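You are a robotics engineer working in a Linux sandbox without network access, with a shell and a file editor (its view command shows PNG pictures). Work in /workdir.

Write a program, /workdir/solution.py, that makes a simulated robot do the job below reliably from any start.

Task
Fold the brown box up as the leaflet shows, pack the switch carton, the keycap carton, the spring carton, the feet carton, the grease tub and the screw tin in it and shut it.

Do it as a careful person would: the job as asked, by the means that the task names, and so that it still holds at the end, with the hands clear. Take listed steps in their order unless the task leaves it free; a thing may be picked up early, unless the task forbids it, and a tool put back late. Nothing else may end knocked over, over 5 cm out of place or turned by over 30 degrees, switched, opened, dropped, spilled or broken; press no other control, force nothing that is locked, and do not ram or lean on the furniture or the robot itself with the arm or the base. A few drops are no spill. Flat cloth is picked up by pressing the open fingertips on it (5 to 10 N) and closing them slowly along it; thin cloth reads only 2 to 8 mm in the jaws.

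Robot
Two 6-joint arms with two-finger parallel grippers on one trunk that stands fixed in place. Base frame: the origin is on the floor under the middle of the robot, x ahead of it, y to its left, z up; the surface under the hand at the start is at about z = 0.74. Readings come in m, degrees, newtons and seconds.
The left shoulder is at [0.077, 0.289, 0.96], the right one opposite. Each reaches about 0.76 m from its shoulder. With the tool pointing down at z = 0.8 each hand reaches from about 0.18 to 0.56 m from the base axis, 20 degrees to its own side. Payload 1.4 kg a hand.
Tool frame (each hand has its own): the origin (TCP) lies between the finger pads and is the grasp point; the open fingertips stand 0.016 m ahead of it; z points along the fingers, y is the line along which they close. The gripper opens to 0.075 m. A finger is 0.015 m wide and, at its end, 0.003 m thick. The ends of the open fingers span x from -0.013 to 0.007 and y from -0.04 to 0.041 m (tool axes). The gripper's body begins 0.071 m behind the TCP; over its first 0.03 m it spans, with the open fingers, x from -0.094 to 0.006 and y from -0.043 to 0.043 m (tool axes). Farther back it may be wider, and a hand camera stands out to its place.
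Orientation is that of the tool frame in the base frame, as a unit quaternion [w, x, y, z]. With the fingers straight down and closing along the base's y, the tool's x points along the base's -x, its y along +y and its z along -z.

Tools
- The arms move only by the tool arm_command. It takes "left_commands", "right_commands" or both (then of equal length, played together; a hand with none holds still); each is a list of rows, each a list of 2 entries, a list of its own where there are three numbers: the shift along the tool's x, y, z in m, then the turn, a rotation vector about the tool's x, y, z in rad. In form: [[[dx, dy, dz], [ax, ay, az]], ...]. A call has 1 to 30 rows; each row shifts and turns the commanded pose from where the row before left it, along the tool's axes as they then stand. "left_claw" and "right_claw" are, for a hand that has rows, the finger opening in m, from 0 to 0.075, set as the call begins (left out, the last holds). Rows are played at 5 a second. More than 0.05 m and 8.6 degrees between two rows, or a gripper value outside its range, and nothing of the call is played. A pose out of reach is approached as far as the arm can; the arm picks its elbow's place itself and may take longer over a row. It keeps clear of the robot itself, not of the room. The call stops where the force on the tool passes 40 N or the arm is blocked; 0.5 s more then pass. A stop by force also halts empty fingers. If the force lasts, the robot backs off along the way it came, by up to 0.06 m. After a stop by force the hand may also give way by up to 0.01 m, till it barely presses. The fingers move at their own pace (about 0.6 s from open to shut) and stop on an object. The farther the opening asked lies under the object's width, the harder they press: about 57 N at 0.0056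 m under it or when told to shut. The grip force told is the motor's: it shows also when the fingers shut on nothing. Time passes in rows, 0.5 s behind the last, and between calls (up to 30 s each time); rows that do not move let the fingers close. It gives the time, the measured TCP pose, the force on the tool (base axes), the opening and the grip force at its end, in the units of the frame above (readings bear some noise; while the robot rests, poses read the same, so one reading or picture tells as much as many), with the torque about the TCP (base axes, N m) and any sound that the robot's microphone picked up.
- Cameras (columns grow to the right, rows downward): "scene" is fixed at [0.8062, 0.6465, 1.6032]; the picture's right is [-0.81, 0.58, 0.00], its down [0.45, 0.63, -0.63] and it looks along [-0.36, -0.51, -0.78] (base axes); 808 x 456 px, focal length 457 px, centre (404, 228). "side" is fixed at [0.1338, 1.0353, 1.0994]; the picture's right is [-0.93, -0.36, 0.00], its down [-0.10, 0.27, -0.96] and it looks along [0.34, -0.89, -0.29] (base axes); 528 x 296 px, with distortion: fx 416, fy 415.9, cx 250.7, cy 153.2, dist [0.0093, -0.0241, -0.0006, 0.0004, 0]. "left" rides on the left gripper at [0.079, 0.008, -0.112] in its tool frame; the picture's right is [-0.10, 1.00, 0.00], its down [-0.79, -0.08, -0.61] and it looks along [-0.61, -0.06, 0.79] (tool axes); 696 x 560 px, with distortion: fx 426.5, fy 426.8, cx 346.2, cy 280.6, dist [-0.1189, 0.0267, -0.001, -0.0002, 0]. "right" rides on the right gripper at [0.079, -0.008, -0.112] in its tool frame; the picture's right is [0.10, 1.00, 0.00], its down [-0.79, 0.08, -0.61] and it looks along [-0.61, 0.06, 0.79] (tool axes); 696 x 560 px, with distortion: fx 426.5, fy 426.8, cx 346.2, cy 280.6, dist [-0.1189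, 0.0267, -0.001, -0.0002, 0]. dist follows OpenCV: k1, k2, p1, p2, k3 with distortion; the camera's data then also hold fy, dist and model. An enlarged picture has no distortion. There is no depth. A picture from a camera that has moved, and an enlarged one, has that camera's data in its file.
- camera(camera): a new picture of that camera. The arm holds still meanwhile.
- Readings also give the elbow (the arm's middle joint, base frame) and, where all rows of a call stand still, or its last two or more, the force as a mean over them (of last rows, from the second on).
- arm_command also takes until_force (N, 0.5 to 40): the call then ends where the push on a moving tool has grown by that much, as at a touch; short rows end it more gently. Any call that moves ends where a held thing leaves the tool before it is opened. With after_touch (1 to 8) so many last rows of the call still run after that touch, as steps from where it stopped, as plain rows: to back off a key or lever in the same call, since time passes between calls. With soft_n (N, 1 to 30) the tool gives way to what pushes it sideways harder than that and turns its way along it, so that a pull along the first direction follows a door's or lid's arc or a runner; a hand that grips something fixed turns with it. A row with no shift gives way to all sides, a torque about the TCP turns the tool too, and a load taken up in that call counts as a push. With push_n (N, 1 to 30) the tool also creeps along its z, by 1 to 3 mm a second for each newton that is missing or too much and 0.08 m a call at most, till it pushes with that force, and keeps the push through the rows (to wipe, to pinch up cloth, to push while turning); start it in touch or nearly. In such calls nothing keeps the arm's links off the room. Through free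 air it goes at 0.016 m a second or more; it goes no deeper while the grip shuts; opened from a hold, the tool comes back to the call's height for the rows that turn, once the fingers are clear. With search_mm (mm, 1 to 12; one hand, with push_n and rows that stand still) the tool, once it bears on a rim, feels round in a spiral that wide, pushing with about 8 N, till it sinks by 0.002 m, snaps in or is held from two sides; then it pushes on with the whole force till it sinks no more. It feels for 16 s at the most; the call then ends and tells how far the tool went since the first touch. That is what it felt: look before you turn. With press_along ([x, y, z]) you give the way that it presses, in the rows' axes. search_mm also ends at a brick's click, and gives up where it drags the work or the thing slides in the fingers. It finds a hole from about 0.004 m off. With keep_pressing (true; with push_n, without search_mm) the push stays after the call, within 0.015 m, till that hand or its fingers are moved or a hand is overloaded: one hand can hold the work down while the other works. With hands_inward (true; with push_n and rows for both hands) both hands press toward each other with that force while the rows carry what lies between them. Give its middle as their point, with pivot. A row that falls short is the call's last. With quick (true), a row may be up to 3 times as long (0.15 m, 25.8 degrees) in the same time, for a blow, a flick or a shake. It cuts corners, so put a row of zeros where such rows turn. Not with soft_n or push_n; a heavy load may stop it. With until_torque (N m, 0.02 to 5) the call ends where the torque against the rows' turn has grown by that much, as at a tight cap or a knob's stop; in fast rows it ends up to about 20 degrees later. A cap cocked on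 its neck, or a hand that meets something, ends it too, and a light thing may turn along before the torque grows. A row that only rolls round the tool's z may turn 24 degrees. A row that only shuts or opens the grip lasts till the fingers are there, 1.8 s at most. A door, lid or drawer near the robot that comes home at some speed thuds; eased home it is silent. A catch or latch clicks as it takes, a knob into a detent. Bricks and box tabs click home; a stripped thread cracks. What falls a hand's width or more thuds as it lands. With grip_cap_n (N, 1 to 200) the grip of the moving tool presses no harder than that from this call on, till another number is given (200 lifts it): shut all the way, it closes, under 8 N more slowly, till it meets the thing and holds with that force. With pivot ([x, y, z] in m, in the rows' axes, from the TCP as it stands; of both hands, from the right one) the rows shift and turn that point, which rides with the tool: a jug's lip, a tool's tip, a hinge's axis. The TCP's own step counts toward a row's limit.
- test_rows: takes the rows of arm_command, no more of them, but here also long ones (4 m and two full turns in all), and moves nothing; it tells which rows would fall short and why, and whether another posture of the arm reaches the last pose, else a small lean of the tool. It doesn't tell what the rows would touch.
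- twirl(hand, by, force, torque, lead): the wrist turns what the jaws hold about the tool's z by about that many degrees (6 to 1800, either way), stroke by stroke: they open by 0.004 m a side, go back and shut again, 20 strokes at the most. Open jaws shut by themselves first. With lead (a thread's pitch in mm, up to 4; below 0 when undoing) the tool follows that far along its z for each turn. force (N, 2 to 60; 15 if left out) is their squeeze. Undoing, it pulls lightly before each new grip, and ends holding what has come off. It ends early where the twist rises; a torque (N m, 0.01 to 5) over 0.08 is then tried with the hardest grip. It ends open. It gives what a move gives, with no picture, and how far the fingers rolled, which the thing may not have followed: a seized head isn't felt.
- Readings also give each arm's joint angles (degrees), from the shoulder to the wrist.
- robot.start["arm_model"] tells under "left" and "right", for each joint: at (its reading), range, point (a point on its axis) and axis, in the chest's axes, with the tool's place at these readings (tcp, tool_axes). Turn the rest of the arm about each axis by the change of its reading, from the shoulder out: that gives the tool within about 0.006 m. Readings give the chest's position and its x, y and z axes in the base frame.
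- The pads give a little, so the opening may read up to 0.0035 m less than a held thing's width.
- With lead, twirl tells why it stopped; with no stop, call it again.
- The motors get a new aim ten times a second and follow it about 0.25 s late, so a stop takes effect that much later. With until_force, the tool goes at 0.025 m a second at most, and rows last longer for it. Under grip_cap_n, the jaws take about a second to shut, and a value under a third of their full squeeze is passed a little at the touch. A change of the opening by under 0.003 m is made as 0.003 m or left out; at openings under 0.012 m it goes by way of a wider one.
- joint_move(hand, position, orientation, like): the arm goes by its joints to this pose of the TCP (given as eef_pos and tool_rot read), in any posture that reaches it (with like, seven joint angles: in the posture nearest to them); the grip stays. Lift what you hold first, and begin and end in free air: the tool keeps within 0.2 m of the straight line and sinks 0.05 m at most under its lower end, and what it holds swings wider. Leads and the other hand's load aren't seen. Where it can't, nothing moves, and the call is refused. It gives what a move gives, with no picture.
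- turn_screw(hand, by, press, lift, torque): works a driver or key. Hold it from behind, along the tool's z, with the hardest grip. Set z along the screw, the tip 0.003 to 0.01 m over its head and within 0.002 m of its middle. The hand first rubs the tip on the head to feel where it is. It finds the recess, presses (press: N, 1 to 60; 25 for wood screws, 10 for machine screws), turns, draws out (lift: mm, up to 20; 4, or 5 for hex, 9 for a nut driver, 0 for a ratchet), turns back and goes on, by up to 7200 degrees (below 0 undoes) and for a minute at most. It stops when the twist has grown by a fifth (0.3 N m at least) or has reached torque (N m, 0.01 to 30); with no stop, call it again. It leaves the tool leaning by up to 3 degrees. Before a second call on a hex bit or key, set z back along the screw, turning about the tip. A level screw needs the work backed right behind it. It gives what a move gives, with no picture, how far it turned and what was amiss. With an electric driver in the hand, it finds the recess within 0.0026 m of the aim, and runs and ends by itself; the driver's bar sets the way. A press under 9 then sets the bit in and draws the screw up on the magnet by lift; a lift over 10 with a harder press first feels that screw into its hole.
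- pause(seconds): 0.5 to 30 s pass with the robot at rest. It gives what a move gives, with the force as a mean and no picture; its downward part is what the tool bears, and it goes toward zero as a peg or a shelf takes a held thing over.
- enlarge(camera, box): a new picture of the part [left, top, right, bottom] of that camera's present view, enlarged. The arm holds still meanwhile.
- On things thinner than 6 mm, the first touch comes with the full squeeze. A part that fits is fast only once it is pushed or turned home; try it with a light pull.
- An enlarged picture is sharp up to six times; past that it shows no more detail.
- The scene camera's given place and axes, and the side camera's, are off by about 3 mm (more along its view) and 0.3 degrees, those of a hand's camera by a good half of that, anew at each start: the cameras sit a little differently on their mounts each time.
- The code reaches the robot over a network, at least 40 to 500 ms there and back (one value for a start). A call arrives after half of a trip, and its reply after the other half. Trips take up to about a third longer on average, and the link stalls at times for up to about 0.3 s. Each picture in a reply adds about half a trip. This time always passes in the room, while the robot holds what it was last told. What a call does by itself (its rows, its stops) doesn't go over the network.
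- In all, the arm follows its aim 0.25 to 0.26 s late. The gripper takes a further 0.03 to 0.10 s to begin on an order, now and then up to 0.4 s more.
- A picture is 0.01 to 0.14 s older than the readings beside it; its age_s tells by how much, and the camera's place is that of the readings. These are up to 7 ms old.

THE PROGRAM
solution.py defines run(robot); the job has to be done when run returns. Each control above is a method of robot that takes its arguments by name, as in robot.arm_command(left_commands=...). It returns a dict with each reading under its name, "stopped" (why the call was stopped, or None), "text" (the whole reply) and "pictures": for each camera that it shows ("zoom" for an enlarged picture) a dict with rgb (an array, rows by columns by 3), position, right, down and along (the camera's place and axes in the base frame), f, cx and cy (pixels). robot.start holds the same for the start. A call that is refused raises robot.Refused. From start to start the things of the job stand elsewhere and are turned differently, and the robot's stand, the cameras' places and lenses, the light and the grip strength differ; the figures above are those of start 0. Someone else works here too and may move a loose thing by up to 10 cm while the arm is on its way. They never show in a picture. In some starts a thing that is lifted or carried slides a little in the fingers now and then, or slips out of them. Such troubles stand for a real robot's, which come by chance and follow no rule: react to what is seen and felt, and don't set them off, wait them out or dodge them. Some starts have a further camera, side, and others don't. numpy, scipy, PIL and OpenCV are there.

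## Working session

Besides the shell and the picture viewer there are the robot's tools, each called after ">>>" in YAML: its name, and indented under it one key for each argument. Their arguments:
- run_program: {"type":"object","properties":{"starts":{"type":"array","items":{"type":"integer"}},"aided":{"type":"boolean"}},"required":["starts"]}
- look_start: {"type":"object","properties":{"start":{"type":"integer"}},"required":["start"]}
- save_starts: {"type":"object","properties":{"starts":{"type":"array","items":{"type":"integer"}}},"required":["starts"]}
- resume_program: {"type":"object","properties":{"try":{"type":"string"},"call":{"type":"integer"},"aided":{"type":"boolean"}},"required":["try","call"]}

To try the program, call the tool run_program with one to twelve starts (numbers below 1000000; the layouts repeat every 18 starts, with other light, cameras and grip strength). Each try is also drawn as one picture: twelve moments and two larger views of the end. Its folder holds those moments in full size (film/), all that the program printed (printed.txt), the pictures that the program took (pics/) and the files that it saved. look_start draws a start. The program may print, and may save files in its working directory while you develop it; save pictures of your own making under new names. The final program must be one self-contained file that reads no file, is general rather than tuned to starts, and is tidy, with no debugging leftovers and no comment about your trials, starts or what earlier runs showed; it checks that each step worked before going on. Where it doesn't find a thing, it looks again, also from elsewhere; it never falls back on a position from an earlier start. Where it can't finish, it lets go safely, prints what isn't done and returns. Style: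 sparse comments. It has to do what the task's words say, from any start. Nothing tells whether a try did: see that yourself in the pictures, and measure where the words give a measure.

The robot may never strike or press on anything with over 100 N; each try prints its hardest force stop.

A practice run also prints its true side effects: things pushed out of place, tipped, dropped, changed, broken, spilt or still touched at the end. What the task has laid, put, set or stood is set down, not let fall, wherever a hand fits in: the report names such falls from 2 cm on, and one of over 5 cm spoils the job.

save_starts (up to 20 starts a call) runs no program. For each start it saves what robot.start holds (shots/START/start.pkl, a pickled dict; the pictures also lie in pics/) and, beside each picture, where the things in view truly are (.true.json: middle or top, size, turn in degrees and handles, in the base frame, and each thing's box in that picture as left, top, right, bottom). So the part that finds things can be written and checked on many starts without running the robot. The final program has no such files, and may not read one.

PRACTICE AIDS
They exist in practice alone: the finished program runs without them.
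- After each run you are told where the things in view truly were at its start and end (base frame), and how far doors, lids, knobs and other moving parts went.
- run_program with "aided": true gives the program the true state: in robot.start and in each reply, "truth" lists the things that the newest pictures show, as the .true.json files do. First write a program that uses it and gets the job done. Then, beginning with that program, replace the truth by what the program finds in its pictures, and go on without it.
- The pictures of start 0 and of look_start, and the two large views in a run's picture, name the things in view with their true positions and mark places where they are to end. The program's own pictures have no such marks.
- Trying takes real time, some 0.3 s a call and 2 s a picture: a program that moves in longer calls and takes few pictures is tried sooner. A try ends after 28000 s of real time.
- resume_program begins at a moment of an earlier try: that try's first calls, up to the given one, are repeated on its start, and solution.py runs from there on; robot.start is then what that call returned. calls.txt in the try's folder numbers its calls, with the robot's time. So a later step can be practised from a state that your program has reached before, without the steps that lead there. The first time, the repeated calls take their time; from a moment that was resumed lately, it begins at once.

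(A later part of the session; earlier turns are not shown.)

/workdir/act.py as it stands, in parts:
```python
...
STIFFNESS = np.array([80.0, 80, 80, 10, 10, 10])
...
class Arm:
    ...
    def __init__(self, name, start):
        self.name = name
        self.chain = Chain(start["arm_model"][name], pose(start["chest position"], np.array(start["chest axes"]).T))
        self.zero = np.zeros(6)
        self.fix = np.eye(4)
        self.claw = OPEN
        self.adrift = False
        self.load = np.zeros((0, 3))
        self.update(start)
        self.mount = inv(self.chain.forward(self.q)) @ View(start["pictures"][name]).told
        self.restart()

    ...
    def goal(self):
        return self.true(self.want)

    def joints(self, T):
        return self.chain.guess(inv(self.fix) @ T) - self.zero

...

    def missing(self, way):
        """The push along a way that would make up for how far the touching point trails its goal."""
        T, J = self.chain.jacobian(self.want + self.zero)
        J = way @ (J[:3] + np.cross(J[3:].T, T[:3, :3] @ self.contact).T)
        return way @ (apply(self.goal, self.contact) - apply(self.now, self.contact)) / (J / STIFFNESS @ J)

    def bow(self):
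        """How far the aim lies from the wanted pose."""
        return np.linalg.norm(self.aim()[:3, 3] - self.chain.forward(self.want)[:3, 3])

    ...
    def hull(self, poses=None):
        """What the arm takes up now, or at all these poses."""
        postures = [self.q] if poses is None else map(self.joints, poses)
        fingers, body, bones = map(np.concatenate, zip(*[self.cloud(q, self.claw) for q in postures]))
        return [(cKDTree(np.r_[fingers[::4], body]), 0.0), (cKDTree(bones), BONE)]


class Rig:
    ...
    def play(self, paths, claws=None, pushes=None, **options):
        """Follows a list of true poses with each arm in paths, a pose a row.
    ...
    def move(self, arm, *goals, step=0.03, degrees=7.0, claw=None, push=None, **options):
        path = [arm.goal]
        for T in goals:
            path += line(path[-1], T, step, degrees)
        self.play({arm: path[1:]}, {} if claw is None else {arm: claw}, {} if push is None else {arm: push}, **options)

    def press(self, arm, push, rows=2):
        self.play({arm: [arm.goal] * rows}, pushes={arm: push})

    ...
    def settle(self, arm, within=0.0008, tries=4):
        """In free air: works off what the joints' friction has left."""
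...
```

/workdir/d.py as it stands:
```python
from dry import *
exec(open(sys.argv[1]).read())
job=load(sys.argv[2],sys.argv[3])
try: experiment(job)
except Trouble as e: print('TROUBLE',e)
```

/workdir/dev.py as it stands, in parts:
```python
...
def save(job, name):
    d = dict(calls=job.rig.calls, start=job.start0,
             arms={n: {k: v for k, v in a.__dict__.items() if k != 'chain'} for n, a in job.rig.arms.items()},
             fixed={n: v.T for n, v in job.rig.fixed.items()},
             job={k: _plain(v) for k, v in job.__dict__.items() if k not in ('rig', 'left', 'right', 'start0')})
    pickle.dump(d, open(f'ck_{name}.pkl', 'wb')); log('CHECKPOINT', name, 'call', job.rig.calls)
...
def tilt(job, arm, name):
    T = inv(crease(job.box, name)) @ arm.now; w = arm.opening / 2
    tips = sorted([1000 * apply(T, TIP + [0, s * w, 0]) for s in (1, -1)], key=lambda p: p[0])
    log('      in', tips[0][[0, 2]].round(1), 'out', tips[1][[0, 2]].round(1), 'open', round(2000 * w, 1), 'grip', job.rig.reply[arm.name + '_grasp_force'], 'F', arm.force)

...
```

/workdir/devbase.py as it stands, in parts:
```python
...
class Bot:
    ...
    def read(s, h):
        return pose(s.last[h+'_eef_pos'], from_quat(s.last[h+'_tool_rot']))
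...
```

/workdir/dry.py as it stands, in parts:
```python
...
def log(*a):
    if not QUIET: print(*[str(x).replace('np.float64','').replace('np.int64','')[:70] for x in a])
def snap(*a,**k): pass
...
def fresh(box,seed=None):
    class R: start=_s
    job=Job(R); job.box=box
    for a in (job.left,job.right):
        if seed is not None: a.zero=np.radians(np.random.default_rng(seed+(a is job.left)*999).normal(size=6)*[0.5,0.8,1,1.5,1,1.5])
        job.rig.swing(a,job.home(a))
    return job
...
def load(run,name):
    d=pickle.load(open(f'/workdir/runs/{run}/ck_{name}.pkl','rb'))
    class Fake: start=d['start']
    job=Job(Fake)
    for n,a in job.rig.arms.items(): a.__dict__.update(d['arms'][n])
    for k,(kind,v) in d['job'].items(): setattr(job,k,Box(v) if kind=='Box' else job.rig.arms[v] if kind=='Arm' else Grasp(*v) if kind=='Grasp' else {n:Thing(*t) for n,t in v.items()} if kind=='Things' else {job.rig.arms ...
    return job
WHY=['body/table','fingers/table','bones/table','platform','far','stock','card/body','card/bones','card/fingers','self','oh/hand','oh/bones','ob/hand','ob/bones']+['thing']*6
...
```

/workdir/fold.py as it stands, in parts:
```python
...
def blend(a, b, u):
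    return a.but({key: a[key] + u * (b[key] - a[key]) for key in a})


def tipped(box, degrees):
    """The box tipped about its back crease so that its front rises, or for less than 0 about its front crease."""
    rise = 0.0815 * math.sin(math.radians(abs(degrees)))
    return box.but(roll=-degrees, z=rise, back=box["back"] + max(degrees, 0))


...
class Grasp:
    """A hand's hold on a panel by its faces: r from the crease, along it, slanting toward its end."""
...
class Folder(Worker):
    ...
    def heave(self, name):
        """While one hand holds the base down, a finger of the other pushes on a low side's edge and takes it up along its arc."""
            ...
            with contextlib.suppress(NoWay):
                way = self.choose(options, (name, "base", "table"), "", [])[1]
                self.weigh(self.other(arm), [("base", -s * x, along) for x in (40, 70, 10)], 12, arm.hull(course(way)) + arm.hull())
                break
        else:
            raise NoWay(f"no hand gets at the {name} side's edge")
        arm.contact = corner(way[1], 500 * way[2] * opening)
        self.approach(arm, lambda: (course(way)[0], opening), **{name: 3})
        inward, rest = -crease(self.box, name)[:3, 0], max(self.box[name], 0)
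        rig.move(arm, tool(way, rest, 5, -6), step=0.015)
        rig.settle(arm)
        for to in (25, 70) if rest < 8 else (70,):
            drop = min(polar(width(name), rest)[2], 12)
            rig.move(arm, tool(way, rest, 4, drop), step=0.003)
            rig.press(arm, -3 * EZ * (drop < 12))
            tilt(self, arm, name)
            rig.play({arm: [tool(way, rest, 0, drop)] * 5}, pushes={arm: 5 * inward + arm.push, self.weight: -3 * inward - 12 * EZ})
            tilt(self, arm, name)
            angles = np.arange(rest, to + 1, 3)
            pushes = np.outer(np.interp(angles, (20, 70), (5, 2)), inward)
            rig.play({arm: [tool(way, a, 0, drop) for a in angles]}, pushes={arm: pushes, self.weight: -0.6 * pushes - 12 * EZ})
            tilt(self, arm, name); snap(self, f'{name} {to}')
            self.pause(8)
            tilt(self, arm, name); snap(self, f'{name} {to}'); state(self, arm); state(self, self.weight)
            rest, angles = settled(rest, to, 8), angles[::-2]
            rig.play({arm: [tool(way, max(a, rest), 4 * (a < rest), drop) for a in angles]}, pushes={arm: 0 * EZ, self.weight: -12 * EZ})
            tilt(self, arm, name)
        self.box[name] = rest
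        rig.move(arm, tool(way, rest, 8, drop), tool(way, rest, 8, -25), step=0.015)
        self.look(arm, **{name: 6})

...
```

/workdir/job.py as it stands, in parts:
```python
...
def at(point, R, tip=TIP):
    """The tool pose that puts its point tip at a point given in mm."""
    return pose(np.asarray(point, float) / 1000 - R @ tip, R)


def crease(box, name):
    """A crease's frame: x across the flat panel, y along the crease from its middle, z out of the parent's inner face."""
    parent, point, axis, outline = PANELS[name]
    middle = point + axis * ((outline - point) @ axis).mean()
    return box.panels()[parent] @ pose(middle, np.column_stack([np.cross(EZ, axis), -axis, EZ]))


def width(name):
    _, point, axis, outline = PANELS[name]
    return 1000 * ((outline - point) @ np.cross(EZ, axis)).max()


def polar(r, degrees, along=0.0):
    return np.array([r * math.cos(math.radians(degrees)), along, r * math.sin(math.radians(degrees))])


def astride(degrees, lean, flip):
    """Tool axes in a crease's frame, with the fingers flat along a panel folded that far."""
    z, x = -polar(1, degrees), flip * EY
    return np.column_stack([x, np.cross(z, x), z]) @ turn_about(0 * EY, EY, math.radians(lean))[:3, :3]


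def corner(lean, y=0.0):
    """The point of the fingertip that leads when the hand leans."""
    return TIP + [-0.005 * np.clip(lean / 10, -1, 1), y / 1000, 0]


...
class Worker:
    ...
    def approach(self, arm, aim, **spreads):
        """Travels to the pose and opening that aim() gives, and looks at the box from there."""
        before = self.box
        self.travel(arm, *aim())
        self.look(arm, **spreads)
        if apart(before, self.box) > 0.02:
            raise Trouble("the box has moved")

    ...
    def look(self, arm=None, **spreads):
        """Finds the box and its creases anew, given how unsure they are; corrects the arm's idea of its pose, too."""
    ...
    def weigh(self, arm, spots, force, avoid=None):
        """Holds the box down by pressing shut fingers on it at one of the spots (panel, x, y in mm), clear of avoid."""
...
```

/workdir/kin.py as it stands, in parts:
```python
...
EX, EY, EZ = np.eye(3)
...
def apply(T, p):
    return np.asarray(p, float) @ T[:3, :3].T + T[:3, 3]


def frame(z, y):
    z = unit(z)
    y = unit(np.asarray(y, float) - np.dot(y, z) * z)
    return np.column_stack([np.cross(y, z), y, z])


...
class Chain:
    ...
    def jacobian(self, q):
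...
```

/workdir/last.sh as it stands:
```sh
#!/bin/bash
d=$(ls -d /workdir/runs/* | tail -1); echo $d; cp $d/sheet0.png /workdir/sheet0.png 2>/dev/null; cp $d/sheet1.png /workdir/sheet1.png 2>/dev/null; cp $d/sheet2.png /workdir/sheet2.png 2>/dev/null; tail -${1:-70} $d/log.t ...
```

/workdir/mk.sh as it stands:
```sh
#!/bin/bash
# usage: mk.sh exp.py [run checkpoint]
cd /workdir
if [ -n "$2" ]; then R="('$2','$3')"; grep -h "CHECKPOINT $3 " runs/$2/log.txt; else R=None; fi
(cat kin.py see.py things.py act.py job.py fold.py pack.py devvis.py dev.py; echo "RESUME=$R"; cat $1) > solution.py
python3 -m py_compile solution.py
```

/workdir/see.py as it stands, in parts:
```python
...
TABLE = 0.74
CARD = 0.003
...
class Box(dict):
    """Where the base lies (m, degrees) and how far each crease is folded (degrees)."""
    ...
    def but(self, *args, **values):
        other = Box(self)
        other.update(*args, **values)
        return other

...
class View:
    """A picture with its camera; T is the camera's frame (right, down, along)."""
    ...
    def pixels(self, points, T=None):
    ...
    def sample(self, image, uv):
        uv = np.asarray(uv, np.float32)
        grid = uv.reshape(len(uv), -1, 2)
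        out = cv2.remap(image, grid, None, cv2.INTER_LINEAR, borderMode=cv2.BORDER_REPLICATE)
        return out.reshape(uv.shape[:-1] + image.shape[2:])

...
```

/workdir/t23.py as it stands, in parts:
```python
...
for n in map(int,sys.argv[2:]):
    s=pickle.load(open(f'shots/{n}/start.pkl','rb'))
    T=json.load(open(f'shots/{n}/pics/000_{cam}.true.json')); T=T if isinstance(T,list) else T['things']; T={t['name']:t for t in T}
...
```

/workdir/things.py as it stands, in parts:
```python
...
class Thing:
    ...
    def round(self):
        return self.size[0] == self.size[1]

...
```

>>> resume_program:
  try: "051_start0"
  call: 33
  aided: true

```text
start 0: the program ran to its end; ended at 80 s after 4 calls; force stops 0; side effects: parcel is still touched; picture: runs/052_start0/film.png
truly, at the start (base frame, m): brown box middle [0.454, 0.197, 0.741], turned -13.0 degrees; switch carton middle [0.376, -0.094, 0.762], turned -89.0 degrees; brown box inside top [0.455, 0.199, 0.743], turned -13.0 degrees; keycap carton middle [0.473, -0.173, 0.763], turned -89.0 degrees; spring carton middle [0.566, -0.091, 0.761], turned -89.0 degrees; feet carton middle [0.378, -0.174, 0.761], turned -89.0 degrees; grease tub middle [0.471, -0.093, 0.762], turned -89.0 degrees; screw tin middle [0.568, -0.171, 0.761], turned -89.0 degrees; brown box left front ear middle [0.306, 0.12, 0.741], turned to -0.0 degrees (shut 90.0, open 0.0); brown box front wall middle [0.431, 0.091, 0.741], turned to -0.0 degrees (shut 90.0, open 0.0); brown box wall top middle [0.424, 0.062, 0.741], turned to -0.0 degrees (shut 90.0, open 0.0); brown box left side middle [0.329, 0.225, 0.741], turned to 0.0 degrees (shut 90.0, open 0.0); brown box inner wall middle [0.418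, 0.034, 0.741], turned to -0.0 degrees (shut 90.0, open 0.0); spare parts board middle [0.472, -0.133, 0.746], turned -89.0 degrees; brown box left back ear middle [0.353, 0.33, 0.741], turned to 0.0 degrees (shut 90.0, open 0.0); brown box right front ear middle [0.556, 0.064, 0.741], turned to -0.0 degrees (shut 90.0, open 0.0)
truly, at the end (base frame, m): brown box middle [0.455, 0.198, 0.741], turned -13.0 degrees; switch carton middle [0.376, -0.094, 0.762], turned -89.0 degrees; brown box inside top [0.455, 0.199, 0.743], turned -13.0 degrees; keycap carton middle [0.473, -0.173, 0.763], turned -89.0 degrees; spring carton middle [0.566, -0.091, 0.761], turned -89.0 degrees; feet carton middle [0.378, -0.174, 0.761], turned -89.0 degrees; grease tub middle [0.471, -0.093, 0.762], turned -89.0 degrees; screw tin middle [0.568, -0.171, 0.761], turned -89.0 degrees; brown box right side middle [0.58, 0.17, 0.742], turned to 0.0 degrees (shut 90.0, open 0.0); brown box front wall middle [0.431, 0.092, 0.742], turned to 0.0 degrees (shut 90.0, open 0.0); brown box back wall middle [0.478, 0.303, 0.742], turned to 0.0 degrees (shut 90.0, open 0.0); brown box wall top middle [0.425, 0.063, 0.742], turned to -0.0 degrees (shut 90.0, open 0.0); brown box right front ear middle [0.556, 0.065, 0.742], turned to 0.0 degrees (shut 90.0, open 0.0); brown box right back ear middle [0.603, 0.275, 0.742], turned to 0.0 degrees (shut 90.0, open 0.0); brown box left side middle [0.33, 0.226, 0.742], turned to 0.0 degrees (shut 90.0, open 0.0); brown box inner wall middle [0.418, 0.034, 0.742], turned to -0.0 degrees (shut 90.0, open 0.0)
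truly, parts that move: brown box left front ear turns from 90 (shut) to 0 (open) degrees: -0 at the start, -0 to -0 on the way, -0 at the end; brown box front wall turns from 90 (shut) to 0 (open) degrees: -0 at the start, -0 to -0 on the way, 0 at the end; brown box wall top turns from 90 (shut) to 0 (open) degrees: -0 at the start, -0 to -0 on the way, -0 at the end; brown box left side turns from 90 (shut) to 0 (open) degrees: 0 at the start, 0 to 0 on the way, 0 at the end; brown box inner wall turns from 90 (shut) to 0 (open) degrees: -0 at the start, -0 to -0 on the way, -0 at the end; brown box left back ear turns from 90 (shut) to 0 (open) degrees: 0 at the start, 0 to 0 on the way, 0 at the end; brown box right front ear turns from 90 (shut) to 0 (open) degrees: -0 at the start, -0 to -0 on the way, 0 at the end; brown box left lid wing turns from 90 (shut) to 0 (open) degrees: 0 at the start, 0 to 0 on the way, 0 at the end
FAILED
```

```bash
cd /workdir && ./last.sh 50 170
```

```text
/workdir/runs/052_start0
choose  left (0, 0, 1, 8) -7.5 of 3
choose a place to hold the box down right (('base', 40, 0), 45, np.int64(61), np.i -2.4 of 44
   TEXT 37 stopped in row 2 (right hand): the arm was blocked (hand on something outside); the commanded pose is now the measured one
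er(arm), [("base", -s * x, along) for x in (40, 70, 10)], 12, arm.hull(course(way)) + arm.hull())
    ~~~~~~~~~~^^^^^^^^^^^^^^^^^^^^^^^^^^^^^^^^^^^^^^^^^^^^^^^^^^^^^^^^^^^^^^^^^^^^^^^^^^^^^^^^^^^^^^^^^^^^^^^^^^^^^^^^^^
  File "solution.py", line 1358, in weigh
    self.rig.press(arm, -force * EZ, 4)
    ~~~~~~~~~~~~~~^^^^^^^^^^^^^^^^^^^^^
  File "solution.py", line 958, in press
    self.play({arm: [arm.goal] * rows}, pushes={arm: push})
    ~~~~~~~~~^^^^^^^^^^^^^^^^^^^^^^^^^^^^^^^^^^^^^^^^^^^^^^
  File "solution.py", line 948, in play
    self.send(aims, claws, **options)
    ~~~~~~~~~^^^^^^^^^^^^^^^^^^^^^^^^
  File "solution.py", line 928, in send
    raise Trouble(f"a move was stopped: {reply['stopped'] or 'out of reach'}")
<run_path>.Trouble: a move was stopped: stopped in row 2 (right hand): the arm was blocked (hand on something outside); the commanded pose is now the measured one
```

```bash
cd /workdir && python3 - <<'EOF'
s=open('fold.py').read()
s=s.replace("for x in (40, 70, 10)], 12, arm.hull","for x in (40, 70, 10)], 9, arm.hull")
s=s.replace("inward, rest = -crease(self.box, name)[:3, 0], max(self.box[name], 0)\n","inward, rest, weight = -crease(self.box, name)[:3, 0], max(self.box[name], 0), self.weight.push\n")
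s=s.replace("self.weight: -3 * inward - 12 * EZ}","self.weight: weight - 2.5 * inward}").replace("self.weight: -0.6 * pushes - 12 * EZ}","self.weight: weight - 0.5 * pushes}").replace("self.weight: -12 * EZ}","self.weight: weight}")
open('fold.py','w').write(s)
s=open('job.py').read()
s=s.replace("self.rig.press(arm, -force * EZ, 4)\n        self.weight = arm","self.rig.press(arm, -min(force, 0.036 / np.linalg.norm(arm.give(EZ))) * EZ, 4)\n        self.weight = arm")
open('job.py','w').write(s)
s=open('act.py').read()
old=s[s.index("    def missing(self, way):"):s.index("    def bow(self):")]
new='''    def give(self, way):
        """How far the touching point gives for each newton along a way."""
        T, J = self.chain.jacobian(self.want + self.zero)
        J = J[:3] + np.cross(J[3:].T, T[:3, :3] @ self.contact).T
        return J / STIFFNESS @ J.T @ way

    def missing(self, way):
        """The push along a way that would make up for how far the touching point trails its goal."""
        return way @ (apply(self.goal, self.contact) - apply(self.now, self.contact)) / (way @ self.give(way))

'''
s=s.replace(old,new)
open('act.py','w').write(s)
EOF
cat > h1.py <<'EOF'
def experiment(job):
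    job.heave('near')
    log(job.weight.push, job.weight.give(EZ)*1000)
    snap(job,'end')
EOF
python3 d.py h1.py 051_start0 0; ./mk.sh h1.py 051_start0 0
```

```text
choose  left (0, 0, 1, 8) -7.5 of 3
choose a place to hold the box down right (('base', 40, 0), 45, (61), np.i -2.4 of 44
      route right 21 rows, direct 20 0.4 s
      route left 16 rows, direct 15 0.3 s
[-0.     -0.     -3.1485] [3.9767 4.9905 9.4878]
CHECKPOINT 0 call 33
```

>>> resume_program:
  try: "051_start0"
  call: 33
  aided: true

```text
start 0: the program ran to its end; ended at 143 s after 46 calls; force stops 0; side effects: parcel is still touched; picture: runs/053_start0/film.png
truly, at the start (base frame, m): brown box middle [0.454, 0.197, 0.741], turned -13.0 degrees; switch carton middle [0.376, -0.094, 0.762], turned -89.0 degrees; brown box inside top [0.455, 0.199, 0.743], turned -13.0 degrees; keycap carton middle [0.473, -0.173, 0.763], turned -89.0 degrees; spring carton middle [0.566, -0.091, 0.761], turned -89.0 degrees; feet carton middle [0.378, -0.174, 0.761], turned -89.0 degrees; grease tub middle [0.471, -0.093, 0.762], turned -89.0 degrees; screw tin middle [0.568, -0.171, 0.761], turned -89.0 degrees; brown box left front ear middle [0.306, 0.12, 0.741], turned to -0.0 degrees (shut 90.0, open 0.0); brown box front wall middle [0.431, 0.091, 0.741], turned to -0.0 degrees (shut 90.0, open 0.0); brown box wall top middle [0.424, 0.062, 0.741], turned to -0.0 degrees (shut 90.0, open 0.0); brown box left side middle [0.329, 0.225, 0.741], turned to 0.0 degrees (shut 90.0, open 0.0); brown box inner wall middle [0.418, 0.034, 0.741], turned to -0.0 degrees (shut 90.0, open 0.0); spare parts board middle [0.472, -0.133, 0.746], turned -89.0 degrees; brown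 box left back ear middle [0.353, 0.33, 0.741], turned to 0.0 degrees (shut 90.0, open 0.0); brown box right front ear middle [0.556, 0.064, 0.741], turned to -0.0 degrees (shut 90.0, open 0.0)
truly, at the end (base frame, m): brown box middle [0.47, 0.196, 0.741], turned -12.0 degrees; switch carton middle [0.376, -0.094, 0.762], turned -89.0 degrees; brown box inside top [0.47, 0.197, 0.743], turned -12.0 degrees; keycap carton middle [0.473, -0.173, 0.763], turned -89.0 degrees; spring carton middle [0.566, -0.091, 0.761], turned -89.0 degrees; feet carton middle [0.378, -0.174, 0.761], turned -89.0 degrees; grease tub middle [0.471, -0.093, 0.762], turned -89.0 degrees; screw tin middle [0.568, -0.171, 0.761], turned -89.0 degrees; brown box left side middle [0.344, 0.223, 0.742], turned to 0.6 degrees (shut 90.0, open 0.0); brown box front wall middle [0.447, 0.09, 0.741], turned to -0.0 degrees (shut 90.0, open 0.0); brown box back wall middle [0.493, 0.302, 0.741], turned to 0.0 degrees (shut 90.0, open 0.0); brown box right side middle [0.595, 0.169, 0.742], turned to 0.0 degrees (shut 90.0, open 0.0); brown box left front ear middle [0.322, 0.118, 0.742], turned to -0.0 degrees (shut 90.0, open 0.0); brown box left back ear middle [0.367, 0.328, 0.742], turned to 0.0 degrees (shut 90.0, open 0.0); brown box wall top middle [0.44, 0.061, 0.741], turned to 0.0 degrees (shut 90.0, open 0.0); brown box right front ear middle [0.572, 0.064, 0.742], turned to 0.0 degrees (shut 90.0, open 0.0)
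truly, parts that move: brown box left front ear turns from 90 (shut) to 0 (open) degrees: -0 at the start, -0 to -0 on the way, -0 at the end; brown box front wall turns from 90 (shut) to 0 (open) degrees: -0 at the start, -0 to -0 on the way, -0 at the end; brown box wall top turns from 90 (shut) to 0 (open) degrees: -0 at the start, -0 to -0 on the way, 0 at the end; brown box left side turns from 90 (shut) to 0 (open) degrees: 0 at the start, 0 to 4.3 on the way, 0.6 at the end; brown box inner wall turns from 90 (shut) to 0 (open) degrees: -0 at the start, -0 to -0 on the way, -0 at the end; brown box left back ear turns from 90 (shut) to 0 (open) degrees: 0 at the start, 0 to 0 on the way, 0 at the end; brown box right front ear turns from 90 (shut) to 0 (open) degrees: -0 at the start, -0 to -0 on the way, 0 at the end; brown box left lid wing turns from 90 (shut) to 0 (open) degrees: 0 at the start, 0 to 0 on the way, 0 at the end
```

```bash
cd /workdir && ./last.sh 50 170
```

```text
/workdir/runs/053_start0
choose  left (0, 0, 1, 8) -7.5 of 3
choose a place to hold the box down right (('base', 40, 0), 45, np.int64(61), np.i -2.4 of 44
look 39 0.79/228 0.91/89 [0.1 0.8 1.1] err -10.1 11.7 1.8 near=-1/0
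      in [-8.8  8.9] out [56.6 -0.5] open 66.0 grip 0.0 F [-1.9  1.3  5.7]
      in [-14.3   9.4] out [51.3  0. ] open 66.3 grip 2.5 F [-5.8  1.4  5.3]
      in [-60.7  47.4] out [ 2.3 27.8] open 66.0 grip 0.2 F [-0.9  0.5 -1.5]
[0] near 25 | x 0.4668 y 0.1961 yaw -12.3 z 0.741 tilt 0 
      in [-61.5  48.1] out [ 1.5 28.5] open 66.0 grip 0.1 F [ 0.6  0.2 -0.7]
[1] near 25 | x 0.4668 y 0.1961 yaw -12.3 z 0.741 tilt 0 
     left tip [-103.     5.9   28.5] lag [46.9  5.9  8.4] push [ 4.8 -0.   0. ] F [ 0.6  0.3 -0.7] open 66.0 grip 0.1
     right tip [25.1  9.   5.2] lag [-14.7   9.6   3.7] push [-2.4  0.  -3.1] F [-1.1 -1.7  6.3] open 0.0 grip 40.2
      in [-13.   18.3] out [52.2  7.9] open 66.0 grip 0.0 F [-0.5  0.3 -0.1]
      in [-9.3  9. ] out [55.8 -0.4] open 65.8 grip 0.0 F [ 0.3 -0.5  6.8]
      in [-25.9  12.4] out [39.3  0.6] open 66.3 grip 1.5 F [-3.9  1.2  2.6]
      in [-65.3  55.4] out [-0.7 41.6] open 66.0 grip 0.1 F [-1.6  0.2  0.8]
[2] near 70 | x 0.4697 y 0.1956 yaw -12.2 z 0.741 tilt 0 near=1
      in [-66.3  55.9] out [-1.7 42. ] open 66.0 grip 0.1 F [-0.1 -0.1 -1. ]
[3] near 70 | x 0.4697 y 0.1956 yaw -12.2 z 0.741 tilt 0 near=1
     left tip [-99.8   2.7  42. ] lag [19.9  2.7  2.9] push [ 2. -0.  0.] F [-0.1 -0.1 -1. ] open 66.0 grip 0.1
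     right tip [28.7  9.3  5.4] lag [-11.1   9.9   3.9] push [-1.   0.  -3.1] F [ 0.2 -0.4  6.4] open 0.0 grip 40.0
      in [-17.1  25.7] out [48.2 16.3] open 66.0 grip 0.0 F [ 1.6 -0.6 -1.1]
astray {'near': 10}
look 78 0.84/234 0.90/104 [-0.7 -0.1  0.9] err -9.8 12.3 1.7 near=0/1
[-0.   -0.   -3.15] [3.98 4.99 9.49]
[4] end | x 0.4697 y 0.1956 yaw -12.2 z 0.741 tilt 0 near=1
```

```bash
cd /workdir && cat > h2.py <<'EOF'
def experiment(job):
    self=job; name='near'; rig, opening, s = self.rig, 0.066, -1
    def tool(way, degrees, out=0.0, drop=0.0):
        along, lean, flip, rake = way
        return crease(self.box, name) @ at(polar(width(name), degrees, s * along) + (out, 0, -1.5 - drop), astride(90 - rake, lean, flip), corner(lean, 500 * flip * opening))
    arm=self.left; way=(0,0,1,8)
    self.weigh(self.right, [("base", 40, 0)], 9, arm.hull([tool(way,0,6,-25),tool(way,0,5),tool(way,70,0,12)]) + arm.hull())
    for f in (5,6.5,8,9): rig.press(self.right, -f*EZ, 1)
    arm.contact = corner(0, 33)
    self.approach(arm, lambda: (tool(way,0,6,-25), opening), near=3)
    save(job,'ready')
    for rake in (4,8,20):
        way=(0,0,1,rake)
        inward = -crease(self.box, name)[:3, 0]
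        rig.move(arm, tool(way, 0, 5, -6), step=0.015)
        rig.settle(arm)
        rig.move(arm, tool(way, 0, 4), step=0.003)
        rig.press(arm, -5 * EZ)
        tilt(self, arm, name)
        rig.play({arm: [tool(way, 0)] * 5}, pushes={arm: 4 * inward -5*EZ})
        tilt(self, arm, name)
        rig.press(arm, 4*inward-1*EZ, 4)
        tilt(self, arm, name); snap(self,'in',(-150,0,0),0.08)
        for a in (2,4,7,11,16,22):
            rig.play({arm:[tool(way,a)]*2},pushes={arm:4*inward})
            tilt(self, arm, name)
            if a in (4,11,22): snap(self,f'{a}',(-150,0,0),0.08)
            if arm.missing(inward)<-2.5: break
        rig.press(arm,0*EZ,4)
        rig.move(arm, tool(way,0,6,-25), step=0.015)
        self.look(arm,near=4)
EOF
./mk.sh h2.py 051_start0 0
```

```text
CHECKPOINT 0 call 33
```

>>> resume_program:
  try: "051_start0"
  call: 33
  aided: true

```text
start 0: the program ran to its end; ended at 82 s after 6 calls; force stops 0; side effects: none; picture: runs/054_start0/film.png
truly, at the start (base frame, m): brown box middle [0.454, 0.197, 0.741], turned -13.0 degrees; switch carton middle [0.376, -0.094, 0.762], turned -89.0 degrees; brown box inside top [0.455, 0.199, 0.743], turned -13.0 degrees; keycap carton middle [0.473, -0.173, 0.763], turned -89.0 degrees; spring carton middle [0.566, -0.091, 0.761], turned -89.0 degrees; feet carton middle [0.378, -0.174, 0.761], turned -89.0 degrees; grease tub middle [0.471, -0.093, 0.762], turned -89.0 degrees; screw tin middle [0.568, -0.171, 0.761], turned -89.0 degrees; brown box left front ear middle [0.306, 0.12, 0.741], turned to -0.0 degrees (shut 90.0, open 0.0); brown box front wall middle [0.431, 0.091, 0.741], turned to -0.0 degrees (shut 90.0, open 0.0); brown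 box wall top middle [0.424, 0.062, 0.741], turned to -0.0 degrees (shut 90.0, open 0.0); brown box left side middle [0.329, 0.225, 0.741], turned to 0.0 degrees (shut 90.0, open 0.0); brown box inner wall middle [0.418, 0.034, 0.741], turned to -0.0 degrees (shut 90.0, open 0.0); spare parts board middle [0.472, -0.133, 0.746], turned -89.0 degrees; brown box left back ear middle [0.353, 0.33, 0.741], turned to 0.0 degrees (shut 90.0, open 0.0); brown box right front ear middle [0.556, 0.064, 0.741], turned to -0.0 degrees (shut 90.0, open 0.0)
truly, at the end (base frame, m): brown box middle [0.455, 0.197, 0.741], turned -13.0 degrees; switch carton middle [0.376, -0.094, 0.762], turned -89.0 degrees; brown box inside top [0.455, 0.199, 0.743], turned -13.0 degrees; keycap carton middle [0.473, -0.173, 0.763], turned -89.0 degrees; spring carton middle [0.566, -0.091, 0.761], turned -89.0 degrees; feet carton middle [0.378, -0.174, 0.761], turned -89.0 degrees; grease tub middle [0.471, -0.093, 0.762], turned -89.0 degrees; screw tin middle [0.568, -0.171, 0.761], turned -89.0 degrees; brown box right side middle [0.58, 0.169, 0.742], turned to 0.0 degrees (shut 90.0, open 0.0); brown box front wall middle [0.431, 0.092, 0.742], turned to 0.0 degrees (shut 90.0, open 0.0); brown box back wall middle [0.478, 0.303, 0.742], turned to 0.0 degrees (shut 90.0, open 0.0); brown box wall top middle [0.424, 0.063, 0.742], turned to -0.0 degrees (shut 90.0, open 0.0); brown box right front ear middle [0.556, 0.065, 0.742], turned to 0.0 degrees (shut 90.0, open 0.0); brown box right back ear middle [0.603, 0.274, 0.742], turned to 0.0 degrees (shut 90.0, open 0.0); brown box left side middle [0.33, 0.225, 0.742], turned to 0.0 degrees (shut 90.0, open 0.0); brown box inner wall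 middle [0.418, 0.034, 0.742], turned to -0.0 degrees (shut 90.0, open 0.0)
truly, parts that move: brown box left front ear turns from 90 (shut) to 0 (open) degrees: -0 at the start, -0 to -0 on the way, -0 at the end; brown box front wall turns from 90 (shut) to 0 (open) degrees: -0 at the start, -0 to -0 on the way, 0 at the end; brown box wall top turns from 90 (shut) to 0 (open) degrees: -0 at the start, -0 to -0 on the way, -0 at the end; brown box left side turns from 90 (shut) to 0 (open) degrees: 0 at the start, 0 to 0 on the way, 0 at the end; brown box inner wall turns from 90 (shut) to 0 (open) degrees: -0 at the start, -0 to -0 on the way, -0 at the end; brown box left back ear turns from 90 (shut) to 0 (open) degrees: 0 at the start, 0 to 0 on the way, 0 at the end; brown box right front ear turns from 90 (shut) to 0 (open) degrees: -0 at the start, -0 to -0 on the way, 0 at the end; brown box left lid wing turns from 90 (shut) to 0 (open) degrees: 0 at the start, 0 to 0 on the way, 0 at the end
FAILED
```

```bash
cd /workdir && ./last.sh 60 150
```

```text
/workdir/runs/054_start0
choose a place to hold the box down right (('base', 40, 0), 45, np.int64(61), np.i -2.4 of 15
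   TEXT 39 stopped in row 1 (right hand): the arm was blocked (hand on something outside); the commanded pose is now the measured one
Traceback (most recent call last):
  File "solution.py", line 2273, in run
    experiment(job)
    ~~~~~~~~~~^^^^^
  File "solution.py", line 2316, in experiment
    for f in (5,6.5,8,9): rig.press(self.right, -f*EZ, 1)
                          ~~~~~~~~~^^^^^^^^^^^^^^^^^^^^^^
  File "solution.py", line 962, in press
    self.play({arm: [arm.goal] * rows}, pushes={arm: push})
    ~~~~~~~~~^^^^^^^^^^^^^^^^^^^^^^^^^^^^^^^^^^^^^^^^^^^^^^
  File "solution.py", line 952, in play
    self.send(aims, claws, **options)
    ~~~~~~~~~^^^^^^^^^^^^^^^^^^^^^^^^
  File "solution.py", line 932, in send
    raise Trouble(f"a move was stopped: {reply['stopped'] or 'out of reach'}")
<run_path>.Trouble: a move was stopped: stopped in row 1 (right hand): the arm was blocked (hand on something outside); the commanded pose is now the 
```

View /workdir/sheet0.png

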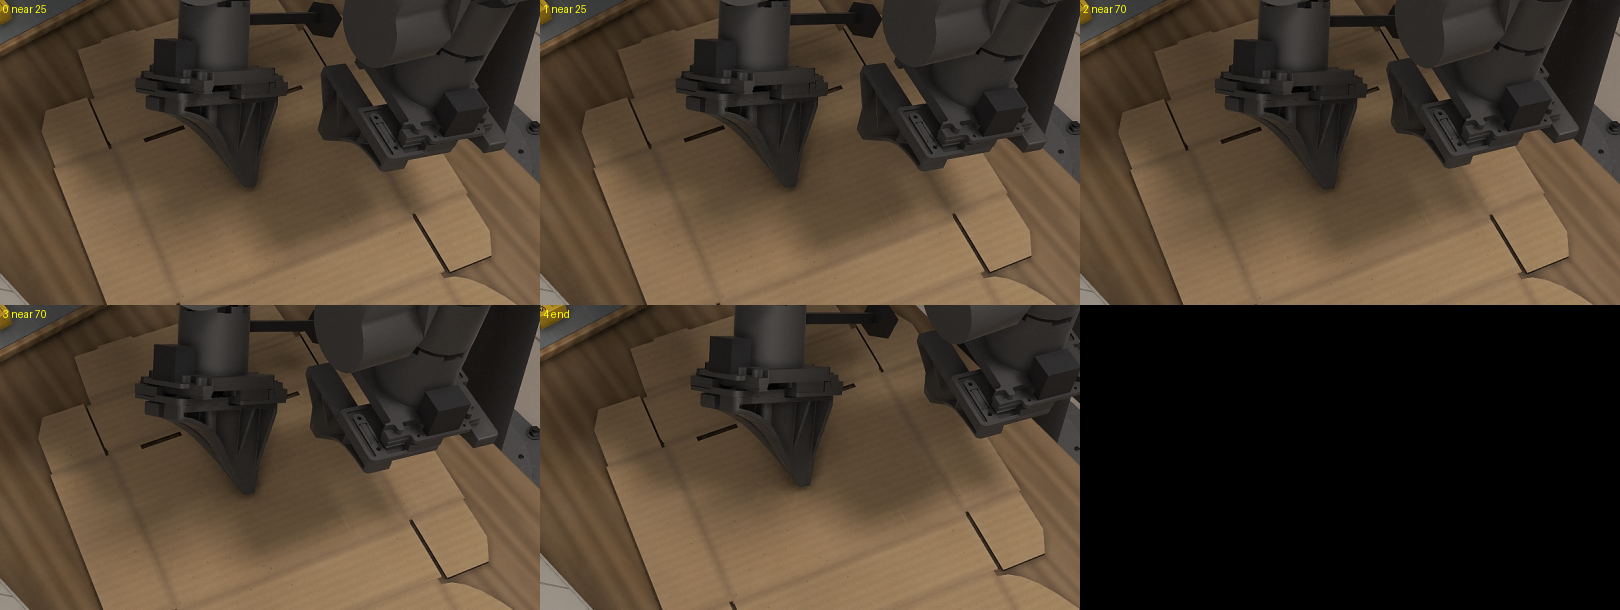

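```bash
cd /workdir && sed -i 's/for f in (5,6.5,8,9): rig.press(self.right, -f\*EZ, 1)/for f in (4.5,6): rig.press(self.right, -f*EZ, 1)/; s/4 \* inward -5/3.3 * inward -5/; s/4\*inward/3.3*inward/g' h2.py && rm -f sheet0.png && ./mk.sh h2.py 051_start0 0
```

```text
CHECKPOINT 0 call 33
```

>>> resume_program:
  try: "051_start0"
  call: 33
  aided: true

```text
start 0: the program ran to its end; ended at 141 s after 62 calls; force stops 0; side effects: parcel is still touched; picture: runs/055_start0/film.png
truly, at the start (base frame, m): brown box middle [0.454, 0.197, 0.741], turned -13.0 degrees; switch carton middle [0.376, -0.094, 0.762], turned -89.0 degrees; brown box inside top [0.455, 0.199, 0.743], turned -13.0 degrees; keycap carton middle [0.473, -0.173, 0.763], turned -89.0 degrees; spring carton middle [0.566, -0.091, 0.761], turned -89.0 degrees; feet carton middle [0.378, -0.174, 0.761], turned -89.0 degrees; grease tub middle [0.471, -0.093, 0.762], turned -89.0 degrees; screw tin middle [0.568, -0.171, 0.761], turned -89.0 degrees; brown box left front ear middle [0.306, 0.12, 0.741], turned to -0.0 degrees (shut 90.0, open 0.0); brown box front wall middle [0.431, 0.091, 0.741], turned to -0.0 degrees (shut 90.0, open 0.0); brown box wall top middle [0.424, 0.062, 0.741], turned to -0.0 degrees (shut 90.0, open 0.0); brown box left side middle [0.329, 0.225, 0.741], turned to 0.0 degrees (shut 90.0, open 0.0); brown box inner wall middle [0.418, 0.034, 0.741], turned to -0.0 degrees (shut 90.0, open 0.0); spare parts board middle [0.472, -0.133, 0.746], turned -89.0 degrees; brown box left back ear middle [0.353, 0.33, 0.741], turned to 0.0 degrees (shut 90.0, open 0.0); brown box right front ear middle [0.556, 0.064, 0.741], turned to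 -0.0 degrees (shut 90.0, open 0.0)
truly, at the end (base frame, m): brown box middle [0.457, 0.197, 0.741], turned -13.0 degrees; switch carton middle [0.376, -0.094, 0.762], turned -89.0 degrees; brown box inside top [0.458, 0.199, 0.743], turned -13.0 degrees; keycap carton middle [0.473, -0.173, 0.763], turned -89.0 degrees; spring carton middle [0.566, -0.091, 0.761], turned -89.0 degrees; feet carton middle [0.378, -0.174, 0.761], turned -89.0 degrees; grease tub middle [0.471, -0.093, 0.762], turned -89.0 degrees; screw tin middle [0.568, -0.171, 0.761], turned -89.0 degrees; brown box left side middle [0.332, 0.225, 0.742], turned to 0.0 degrees (shut 90.0, open 0.0); brown box right side middle [0.582, 0.169, 0.742], turned to 0.0 degrees (shut 90.0, open 0.0); brown box front wall middle [0.434, 0.091, 0.742], turned to 0.0 degrees (shut 90.0, open 0.0); brown box left front ear middle [0.309, 0.12, 0.742], turned to -0.0 degrees (shut 90.0, open 0.0); brown box left back ear middle [0.356, 0.33, 0.742], turned to 0.0 degrees (shut 90.0, open 0.0); brown box back wall middle [0.481, 0.303, 0.741], turned to 0.0 degrees (shut 90.0, open 0.0); brown box wall top middle [0.427, 0.062, 0.742], turned to -0.0 degrees (shut 90.0, open 0.0); brown box right front ear middle [0.559, 0.064, 0.742], turned to -0.0 degrees (shut 90.0, open 0.0)
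truly, parts that move: brown box left front ear turns from 90 (shut) to 0 (open) degrees: -0 at the start, -0 to -0 on the way, -0 at the end; brown box front wall turns from 90 (shut) to 0 (open) degrees: -0 at the start, -0 to -0 on the way, 0 at the end; brown box wall top turns from 90 (shut) to 0 (open) degrees: -0 at the start, -0 to -0 on the way, -0 at the end; brown box left side turns from 90 (shut) to 0 (open) degrees: 0 at the start, 0 to 6.3 on the way, 0 at the end; brown box inner wall turns from 90 (shut) to 0 (open) degrees: -0 at the start, -0 to -0 on the way, -0 at the end; brown box left back ear turns from 90 (shut) to 0 (open) degrees: 0 at the start, 0 to 0 on the way, 0 at the end; brown box right front ear turns from 90 (shut) to 0 (open) degrees: -0 at the start, -0 to -0 on the way, -0 at the end; brown box left lid wing turns from 90 (shut) to 0 (open) degrees: 0 at the start, 0 to 0 on the way, 0 at the end
```

```bash
cd /workdir && ./last.sh 60 150
```

```text
/workdir/runs/055_start0
choose a place to hold the box down right (('base', 40, 0), 45, np.int64(61), np.i -2.4 of 15
look 41 0.84/226 0.86/88 [-0.2  0.8  0.7] err -9.6 11.6 1.7 near=-1/0
CHECKPOINT ready call 41
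      in [-8.3  3.2] out [57.4 -1.3] open 65.8 grip 0.0 F [0.2 0.6 9.3]
      in [-10.4   2.8] out [55.8 -0.8] open 66.3 grip 2.3 F [-5.8  1.2  6.1]
      in [-10.8   3.1] out [55.4 -0.5] open 66.3 grip 1.8 F [-4.4  1.7  5.2]
[0] in | x 0.4541 y 0.1972 yaw -12.6 z 0.741 tilt 0 
      in [-15.1   4.8] out [51.   0.3] open 66.3 grip 1.5 F [-2.2  1.5 -0.7]
      in [-15.2   5.1] out [50.9  0.6] open 66.3 grip 1.4 F [-2.9  1.2 -1.2]
[1] 4 | x 0.4551 y 0.1970 yaw -12.6 z 0.741 tilt 0 
      in [-15.4   7. ] out [50.8  2.4] open 66.3 grip 1.8 F [-1.7  0.2 -1.9]
      in [-15.6  10.2] out [50.5  5.5] open 66.3 grip 0.7 F [-1.2  1.  -2. ]
[2] 11 | x 0.4552 y 0.1970 yaw -12.6 z 0.741 tilt 0 near=4
      in [-44.3  28.7] out [20.8 17.8] open 66.0 grip 0.0 F [0.1 1.3 0.3]
look 59 0.78/218 0.88/76 [-0.   0.1  0.5] err -9.8 11.8 1.7 near=-0/1
      in [-11.6   9. ] out [53.4 -0.9] open 65.8 grip 0.0 F [0.6 0.4 6.4]
      in [-13.3   8.4] out [52.4 -0.7] open 66.3 grip 1.2 F [-4.9  1.7  6.8]
      in [-13.9   9. ] out [51.7 -0.3] open 66.3 grip 2.2 F [-4.   0.7  1.6]
[3] in | x 0.4554 y 0.1970 yaw -12.6 z 0.741 tilt 0 near=1
      in [-14.1   9.7] out [51.5  0.5] open 66.3 grip 1.5 F [-3.1 -0.3 -0.1]
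      in [-14.4  10.3] out [51.2  1.1] open 66.3 grip 1.4 F [-2.3  0.9 -1.6]
[4] 4 | x 0.4557 y 0.1970 yaw -12.6 z 0.741 tilt 0 near=1
      in [-14.5  12.9] out [51.1  3.4] open 66.3 grip 1.5 F [-2.2  1.1 -2.1]
      in [-14.7  15.1] out [50.9  5.6] open 66.3 grip 1.8 F [-3.1  1.9 -2.8]
[5] 11 | x 0.4559 y 0.1970 yaw -12.7 z 0.741 tilt 0 near=6
      in [-41.7  34.1] out [22.5 18.8] open 66.0 grip 0.2 F [-0.4 -0.2 -0.3]
look 78 0.79/226 0.95/84 [-0.4 -0.   0.9] err -9.9 11.7 1.8 near=-0/0
      in [-4.6 22.8] out [57.1 -0.1] open 65.8 grip 0.1 F [-1.6  0.7  8.9]
      in [-7.  21.9] out [55.6  0.1] open 66.3 grip 0.8 F [-6.8  1.5 12.2]
      in [-7.5 22.4] out [55.   0.5] open 66.3 grip 1.5 F [-5.9  3.5  9.5]
[6] in | x 0.4561 y 0.1970 yaw -12.6 z 0.741 tilt 0 
      in [-11.7  24.9] out [50.7  2.4] open 66.3 grip 2.1 F [-2.5  1.6 -0.1]
      in [-11.8  25.2] out [50.5  2.6] open 66.3 grip 1.2 F [-2.7  1.3 -1.1]
[7] 4 | x 0.4572 y 0.1970 yaw -12.6 z 0.741 tilt 0 
      in [-31.3  39.4] out [28.8 12. ] open 66.0 grip 0.0 F [-0.3 -0.4 -0.7]
      in [-39.3  47.9] out [20.  18.8] open 66.0 grip 0.1 F [-0.4  0.7 -1.4]
[8] 11 | x 0.4572 y 0.1970 yaw -12.6 z 0.741 tilt 0 
look 95 0.79/233 0.90/102 [-0.6 -0.2  0.5] err -9.8 11.6 1.8 near=-0/0
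```

```bash
cd /workdir && cat > t30.py <<'EOF'
import dry
from dry import *
dry.QUIET=True
name='far front ear'
for st in [(0.385,0.19,-6),(0.385,0.215,22),(0.385,0.2,8),(0.37,0.19,-20)]:
  job=fresh(Box(near=88,x=st[0],y=st[1],yaw=st[2])); flat=job.box; self=job; arm=job.right
  back = np.sign(crease(flat, "near")[:3, 1] @ flat.frame[:3, 1])
  for slant,flip in itertools.product((20,10,0),(1,-1)):
      g=Grasp("near", 33, 40 * back, -slant * back, flip)
      if min(job.left.room(job.left.joints(g.tool(b))) for b in (flat,tipped(flat,14)))>3 and job.gap(job.left,job.left.joints(g.tool(flat)),0.003,flat,('near',),[])>0.003: break
  else: print(st,'no left'); continue
  avoid=job.left.hull([g.tool(flat),g.tool(tipped(flat,14))])
  tip=tipped(flat,14); out=[]
  for r,slant,flip,ahead in itertools.product((38,),range(-60,61,15),(1,-1),(20,30,40)):
      G=Grasp(name,r,0,slant,flip)
      turned,sine=tip.but({name:ahead}),math.sin(math.radians(ahead))
      keys=[(G.tool(turned,b,0.5*(r+60)*sine),0.024+0.0004*ahead,tip) for b in (40,0)]
      ev=lambda keys:(min(arm.room(arm.joints(T)) for T,_,_ in keys),min(job.gap(arm,arm.joints(T),o,b,(name,),avoid) for T,o,b in keys))
      room,gap=ev(keys)
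      if room<3 or gap<0.003: continue
      for th,e in itertools.product((65,80,90),(20,35,50,65)):
          end=flat.but({name:e,'far':th}); 
          ks=[(G.tool(b),CARD,b) for b in (blend(turned,end,u) for u in (0.33,0.66,1))]
          r2,g2=ev(ks)
          if r2>3 and g2>0.003: out.append((round(min(room,r2)),round(1000*min(gap,g2)),slant,flip,ahead,th,e))
  print(st,g,len(out)); 
  for o in sorted(out,key=lambda o:-min(o[0],15)-1.5*min(o[1],10)-0.1*o[5]+0.2*o[4])[:6]: print('   ',o)
EOF
timeout 560 python3 t30.py
```

```text
(0.385, 0.19, -6) (33, np.float64(-40.0), np.float64(20.0), -1) 0
(0.385, 0.215, 22) (33, np.float64(-40.0), np.float64(20.0), -1) 0
(0.385, 0.2, 8) (33, np.float64(-40.0), np.float64(20.0), -1) 0
(0.37, 0.19, -20) (33, np.float64(-40.0), np.float64(10.0), -1) 2
    (22, 11, -15, -1, 40, 65, 65)
    (22, 9, -15, -1, 40, 65, 50)
```

```bash
cd /workdir && cat > t31.py <<'EOF'
import dry
from dry import *
dry.QUIET=True
name='far front ear'
for st in [(0.385,0.2,-6),(0.385,0.22,-22)]:
  job=fresh(Box(near=88,x=st[0],y=st[1],yaw=st[2])); flat=job.box; self=job; arm=job.right
  g=Grasp("near", 33, -40, 10, -1)
  avoid=job.left.hull([g.tool(flat),g.tool(tipped(flat,14))])
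  tip=tipped(flat,14); print(st)
  for r,slant,flip,ahead in itertools.product((38,),range(-45,46,15),(1,-1),(30,)):
      G=Grasp(name,r,0,slant,flip)
      turned,sine=tip.but({name:ahead}),math.sin(math.radians(ahead))
      keys=[(G.tool(turned,b,0.5*(r+60)*sine),0.024+0.0004*ahead,tip) for b in (40,0)]
      end=flat.but({name:45,'far':65}); 
      keys+=[(G.tool(b),CARD,b) for b in (blend(turned,end,u) for u in (0.33,0.66,1))]
      s=''
      for T,o,b in keys:
          v=job.gap(arm,arm.joints(T),o,b,(name,),avoid); s+=f' {arm.room(arm.joints(T)):4.0f}/{1000*v:.0f}'+(':'+WHY[job.why] if v<0.003 else '')
      print(slant,flip,s)
EOF
timeout 560 python3 t31.py
```

```text
(0.385, 0.2, -6)
-45 1   -51/9  -55/-1:card/fingers  -61/21  -55/31  -50/9
-45 -1   -24/-12:stock  -19/-21:stock   -7/9   -7/28   20/30
-30 1   -53/22  -48/5  -46/29  -45/22  -46/-6:stock
-30 -1    -7/3   -7/-12:stock   -7/19   13/32   32/13
-15 1   -33/21  -28/-1:card/fingers  -32/27  -37/1:stock  -43/-14:stock
-15 -1    -7/17   -7/3   10/30   28/32   41/-11:stock
0 1   -17/9  -14/-1:card/fingers  -22/8  -31/-6:stock  -42/-34:fingers/table
0 -1    19/24   17/19   27/29   38/5   25/-25:body/table
15 1    -6/1:card/fingers   -4/-1:card/fingers  -16/-1:card/fingers  -29/-15:body/table  -44/-59:body/table
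15 -1    33/11   29/9   36/14   34/-1:card/body   -1/-59:body/table
30 1     1/-1:card/fingers    1/-1:card/body  -13/-1:card/fingers  -30/-39:body/table  -48/-89:bones/table
30 -1    41/-0:card/fingers   37/-1:card/fingers   42/-1:card/body    9/-30:body/table  -22/-94:body/table
45 1     4/-1:card/fingers    3/-1:card/body  -14/-18:body/table  -34/-61:body/table  -53/-147:bones/table
45 -1    46/-1:card/fingers   41/-1:card/body   21/-1:card/body  -11/-61:body/table  -36/-122:body/table
(0.385, 0.22, -22)
-45 1   -48/20  -41/2:stock  -35/31  -32/31  -29/17
-45 -1    -7/-17:stock   -7/-22:stock   -7/23   12/30   28/30
-30 1   -23/24  -17/11  -21/29  -24/28  -27/9
-30 -1     6/6    7/-9:stock   15/31   28/32   38/27
-15 1    -6/21   -2/-1:card/fingers  -11/27  -19/11  -28/-10:fingers/table
-15 -1    26/25   25/3:stock   29/30   37/32   44/13
0 1     5/9    7/-1:card/fingers   -5/8  -17/-1:card/fingers  -33/-34:fingers/table
0 -1    37/24   34/15   38/29   44/22   25/-25:body/table
15 1    13/1:card/fingers   13/-1:card/fingers   -2/-1:card/fingers  -19/-15:body/table  -42/-59:body/table
15 -1    44/11   40/9   43/14   31/-1:card/body   -1/-59:body/table
30 1    18/-1:card/fingers   17/-1:card/body   -2/-1:card/fingers  -25/-39:body/table  -55/-94:bones/table
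30 -1    46/-0:card/fingers   44/-1:card/fingers   39/-1:card/body    8/-30:body/table  -25/-94:body/table
45 1    21/-1:card/fingers   19/-1:card/body   -7/-18:body/table  -38/-61:body/table  -56/-156:bones/table
45 -1    42/-1:card/fingers   44/-1:card/body   23/-1:card/body  -14/-61:body/table  -41/-122:body/table
```

```bash
cd /workdir && sed -i "s/end=flat.but({name:e,'far':th})/end=tip.but({name:e,'far':th})/; s/range(-60,61,15)/range(-30,16,5)/; s/(1,-1),(20,30,40)/(-1,),(20,30,40)/; s/\[(0.385,0.19,-6),(0.385,0.215,22),(0.385,0.2,8),(0.37,0.19,-20)\]/[(0.385,0.19,-6),(0.385,0.21,-6),(0.385,0.2,8),(0.385,0.21,-15)]/" t30.py && timeout 560 python3 t30.py
```

```text
(0.385, 0.19, -6) (33, np.float64(-40.0), np.float64(20.0), -1) 1
    (11, 8, -5, -1, 30, 65, 35)
(0.385, 0.21, -6) (33, np.float64(-40.0), np.float64(20.0), -1) 6
    (15, 8, -5, -1, 20, 65, 35)
    (6, 8, -10, -1, 20, 65, 20)
    (6, 8, -10, -1, 20, 65, 35)
    (6, 8, -10, -1, 20, 65, 65)
    (8, 8, -5, -1, 30, 65, 35)
    (6, 7, -10, -1, 20, 65, 50)
(0.385, 0.2, 8) (33, np.float64(-40.0), np.float64(20.0), -1) 0
(0.385, 0.21, -15) (33, np.float64(-40.0), np.float64(10.0), -1) 16
    (20, 9, -10, -1, 30, 65, 20)
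    (20, 9, -10, -1, 30, 65, 35)
    (19, 9, -10, -1, 30, 65, 65)
    (24, 8, -5, -1, 30, 65, 35)
    (13, 12, -10, -1, 40, 65, 20)
    (13, 16, -10, -1, 40, 65, 35)
```

```bash
cd /workdir && cat > t32.py <<'EOF'
from dry import *
ims=[]
for n in range(18):
    s=pickle.load(open(f'shots/{n}/start.pkl','rb')); v=View(s['pictures']['scene'])
    xs=np.arange(0.20,0.36,0.001); ys=np.arange(-0.3,0.9,0.004)
    P=np.array([[[x,y,TABLE] for y in ys] for x in xs]); uv=v.pixels(P)
    im=v.sample(v.rgb,uv); im=cv2.resize(im,(500,160)); 
    for x in (0.275,): im[int((x-0.2)*1000),::6]=(0,255,0)
    im=np.ascontiguousarray(im); cv2.putText(im,str(n),(3,14),0,0.5,(255,255,0),1); ims.append(im)
Image.fromarray(np.vstack([np.hstack(ims[i:i+3]) for i in range(0,18,3)])).save('tmp.png')
EOF
python3 t32.py
```

```text
(no output)
```

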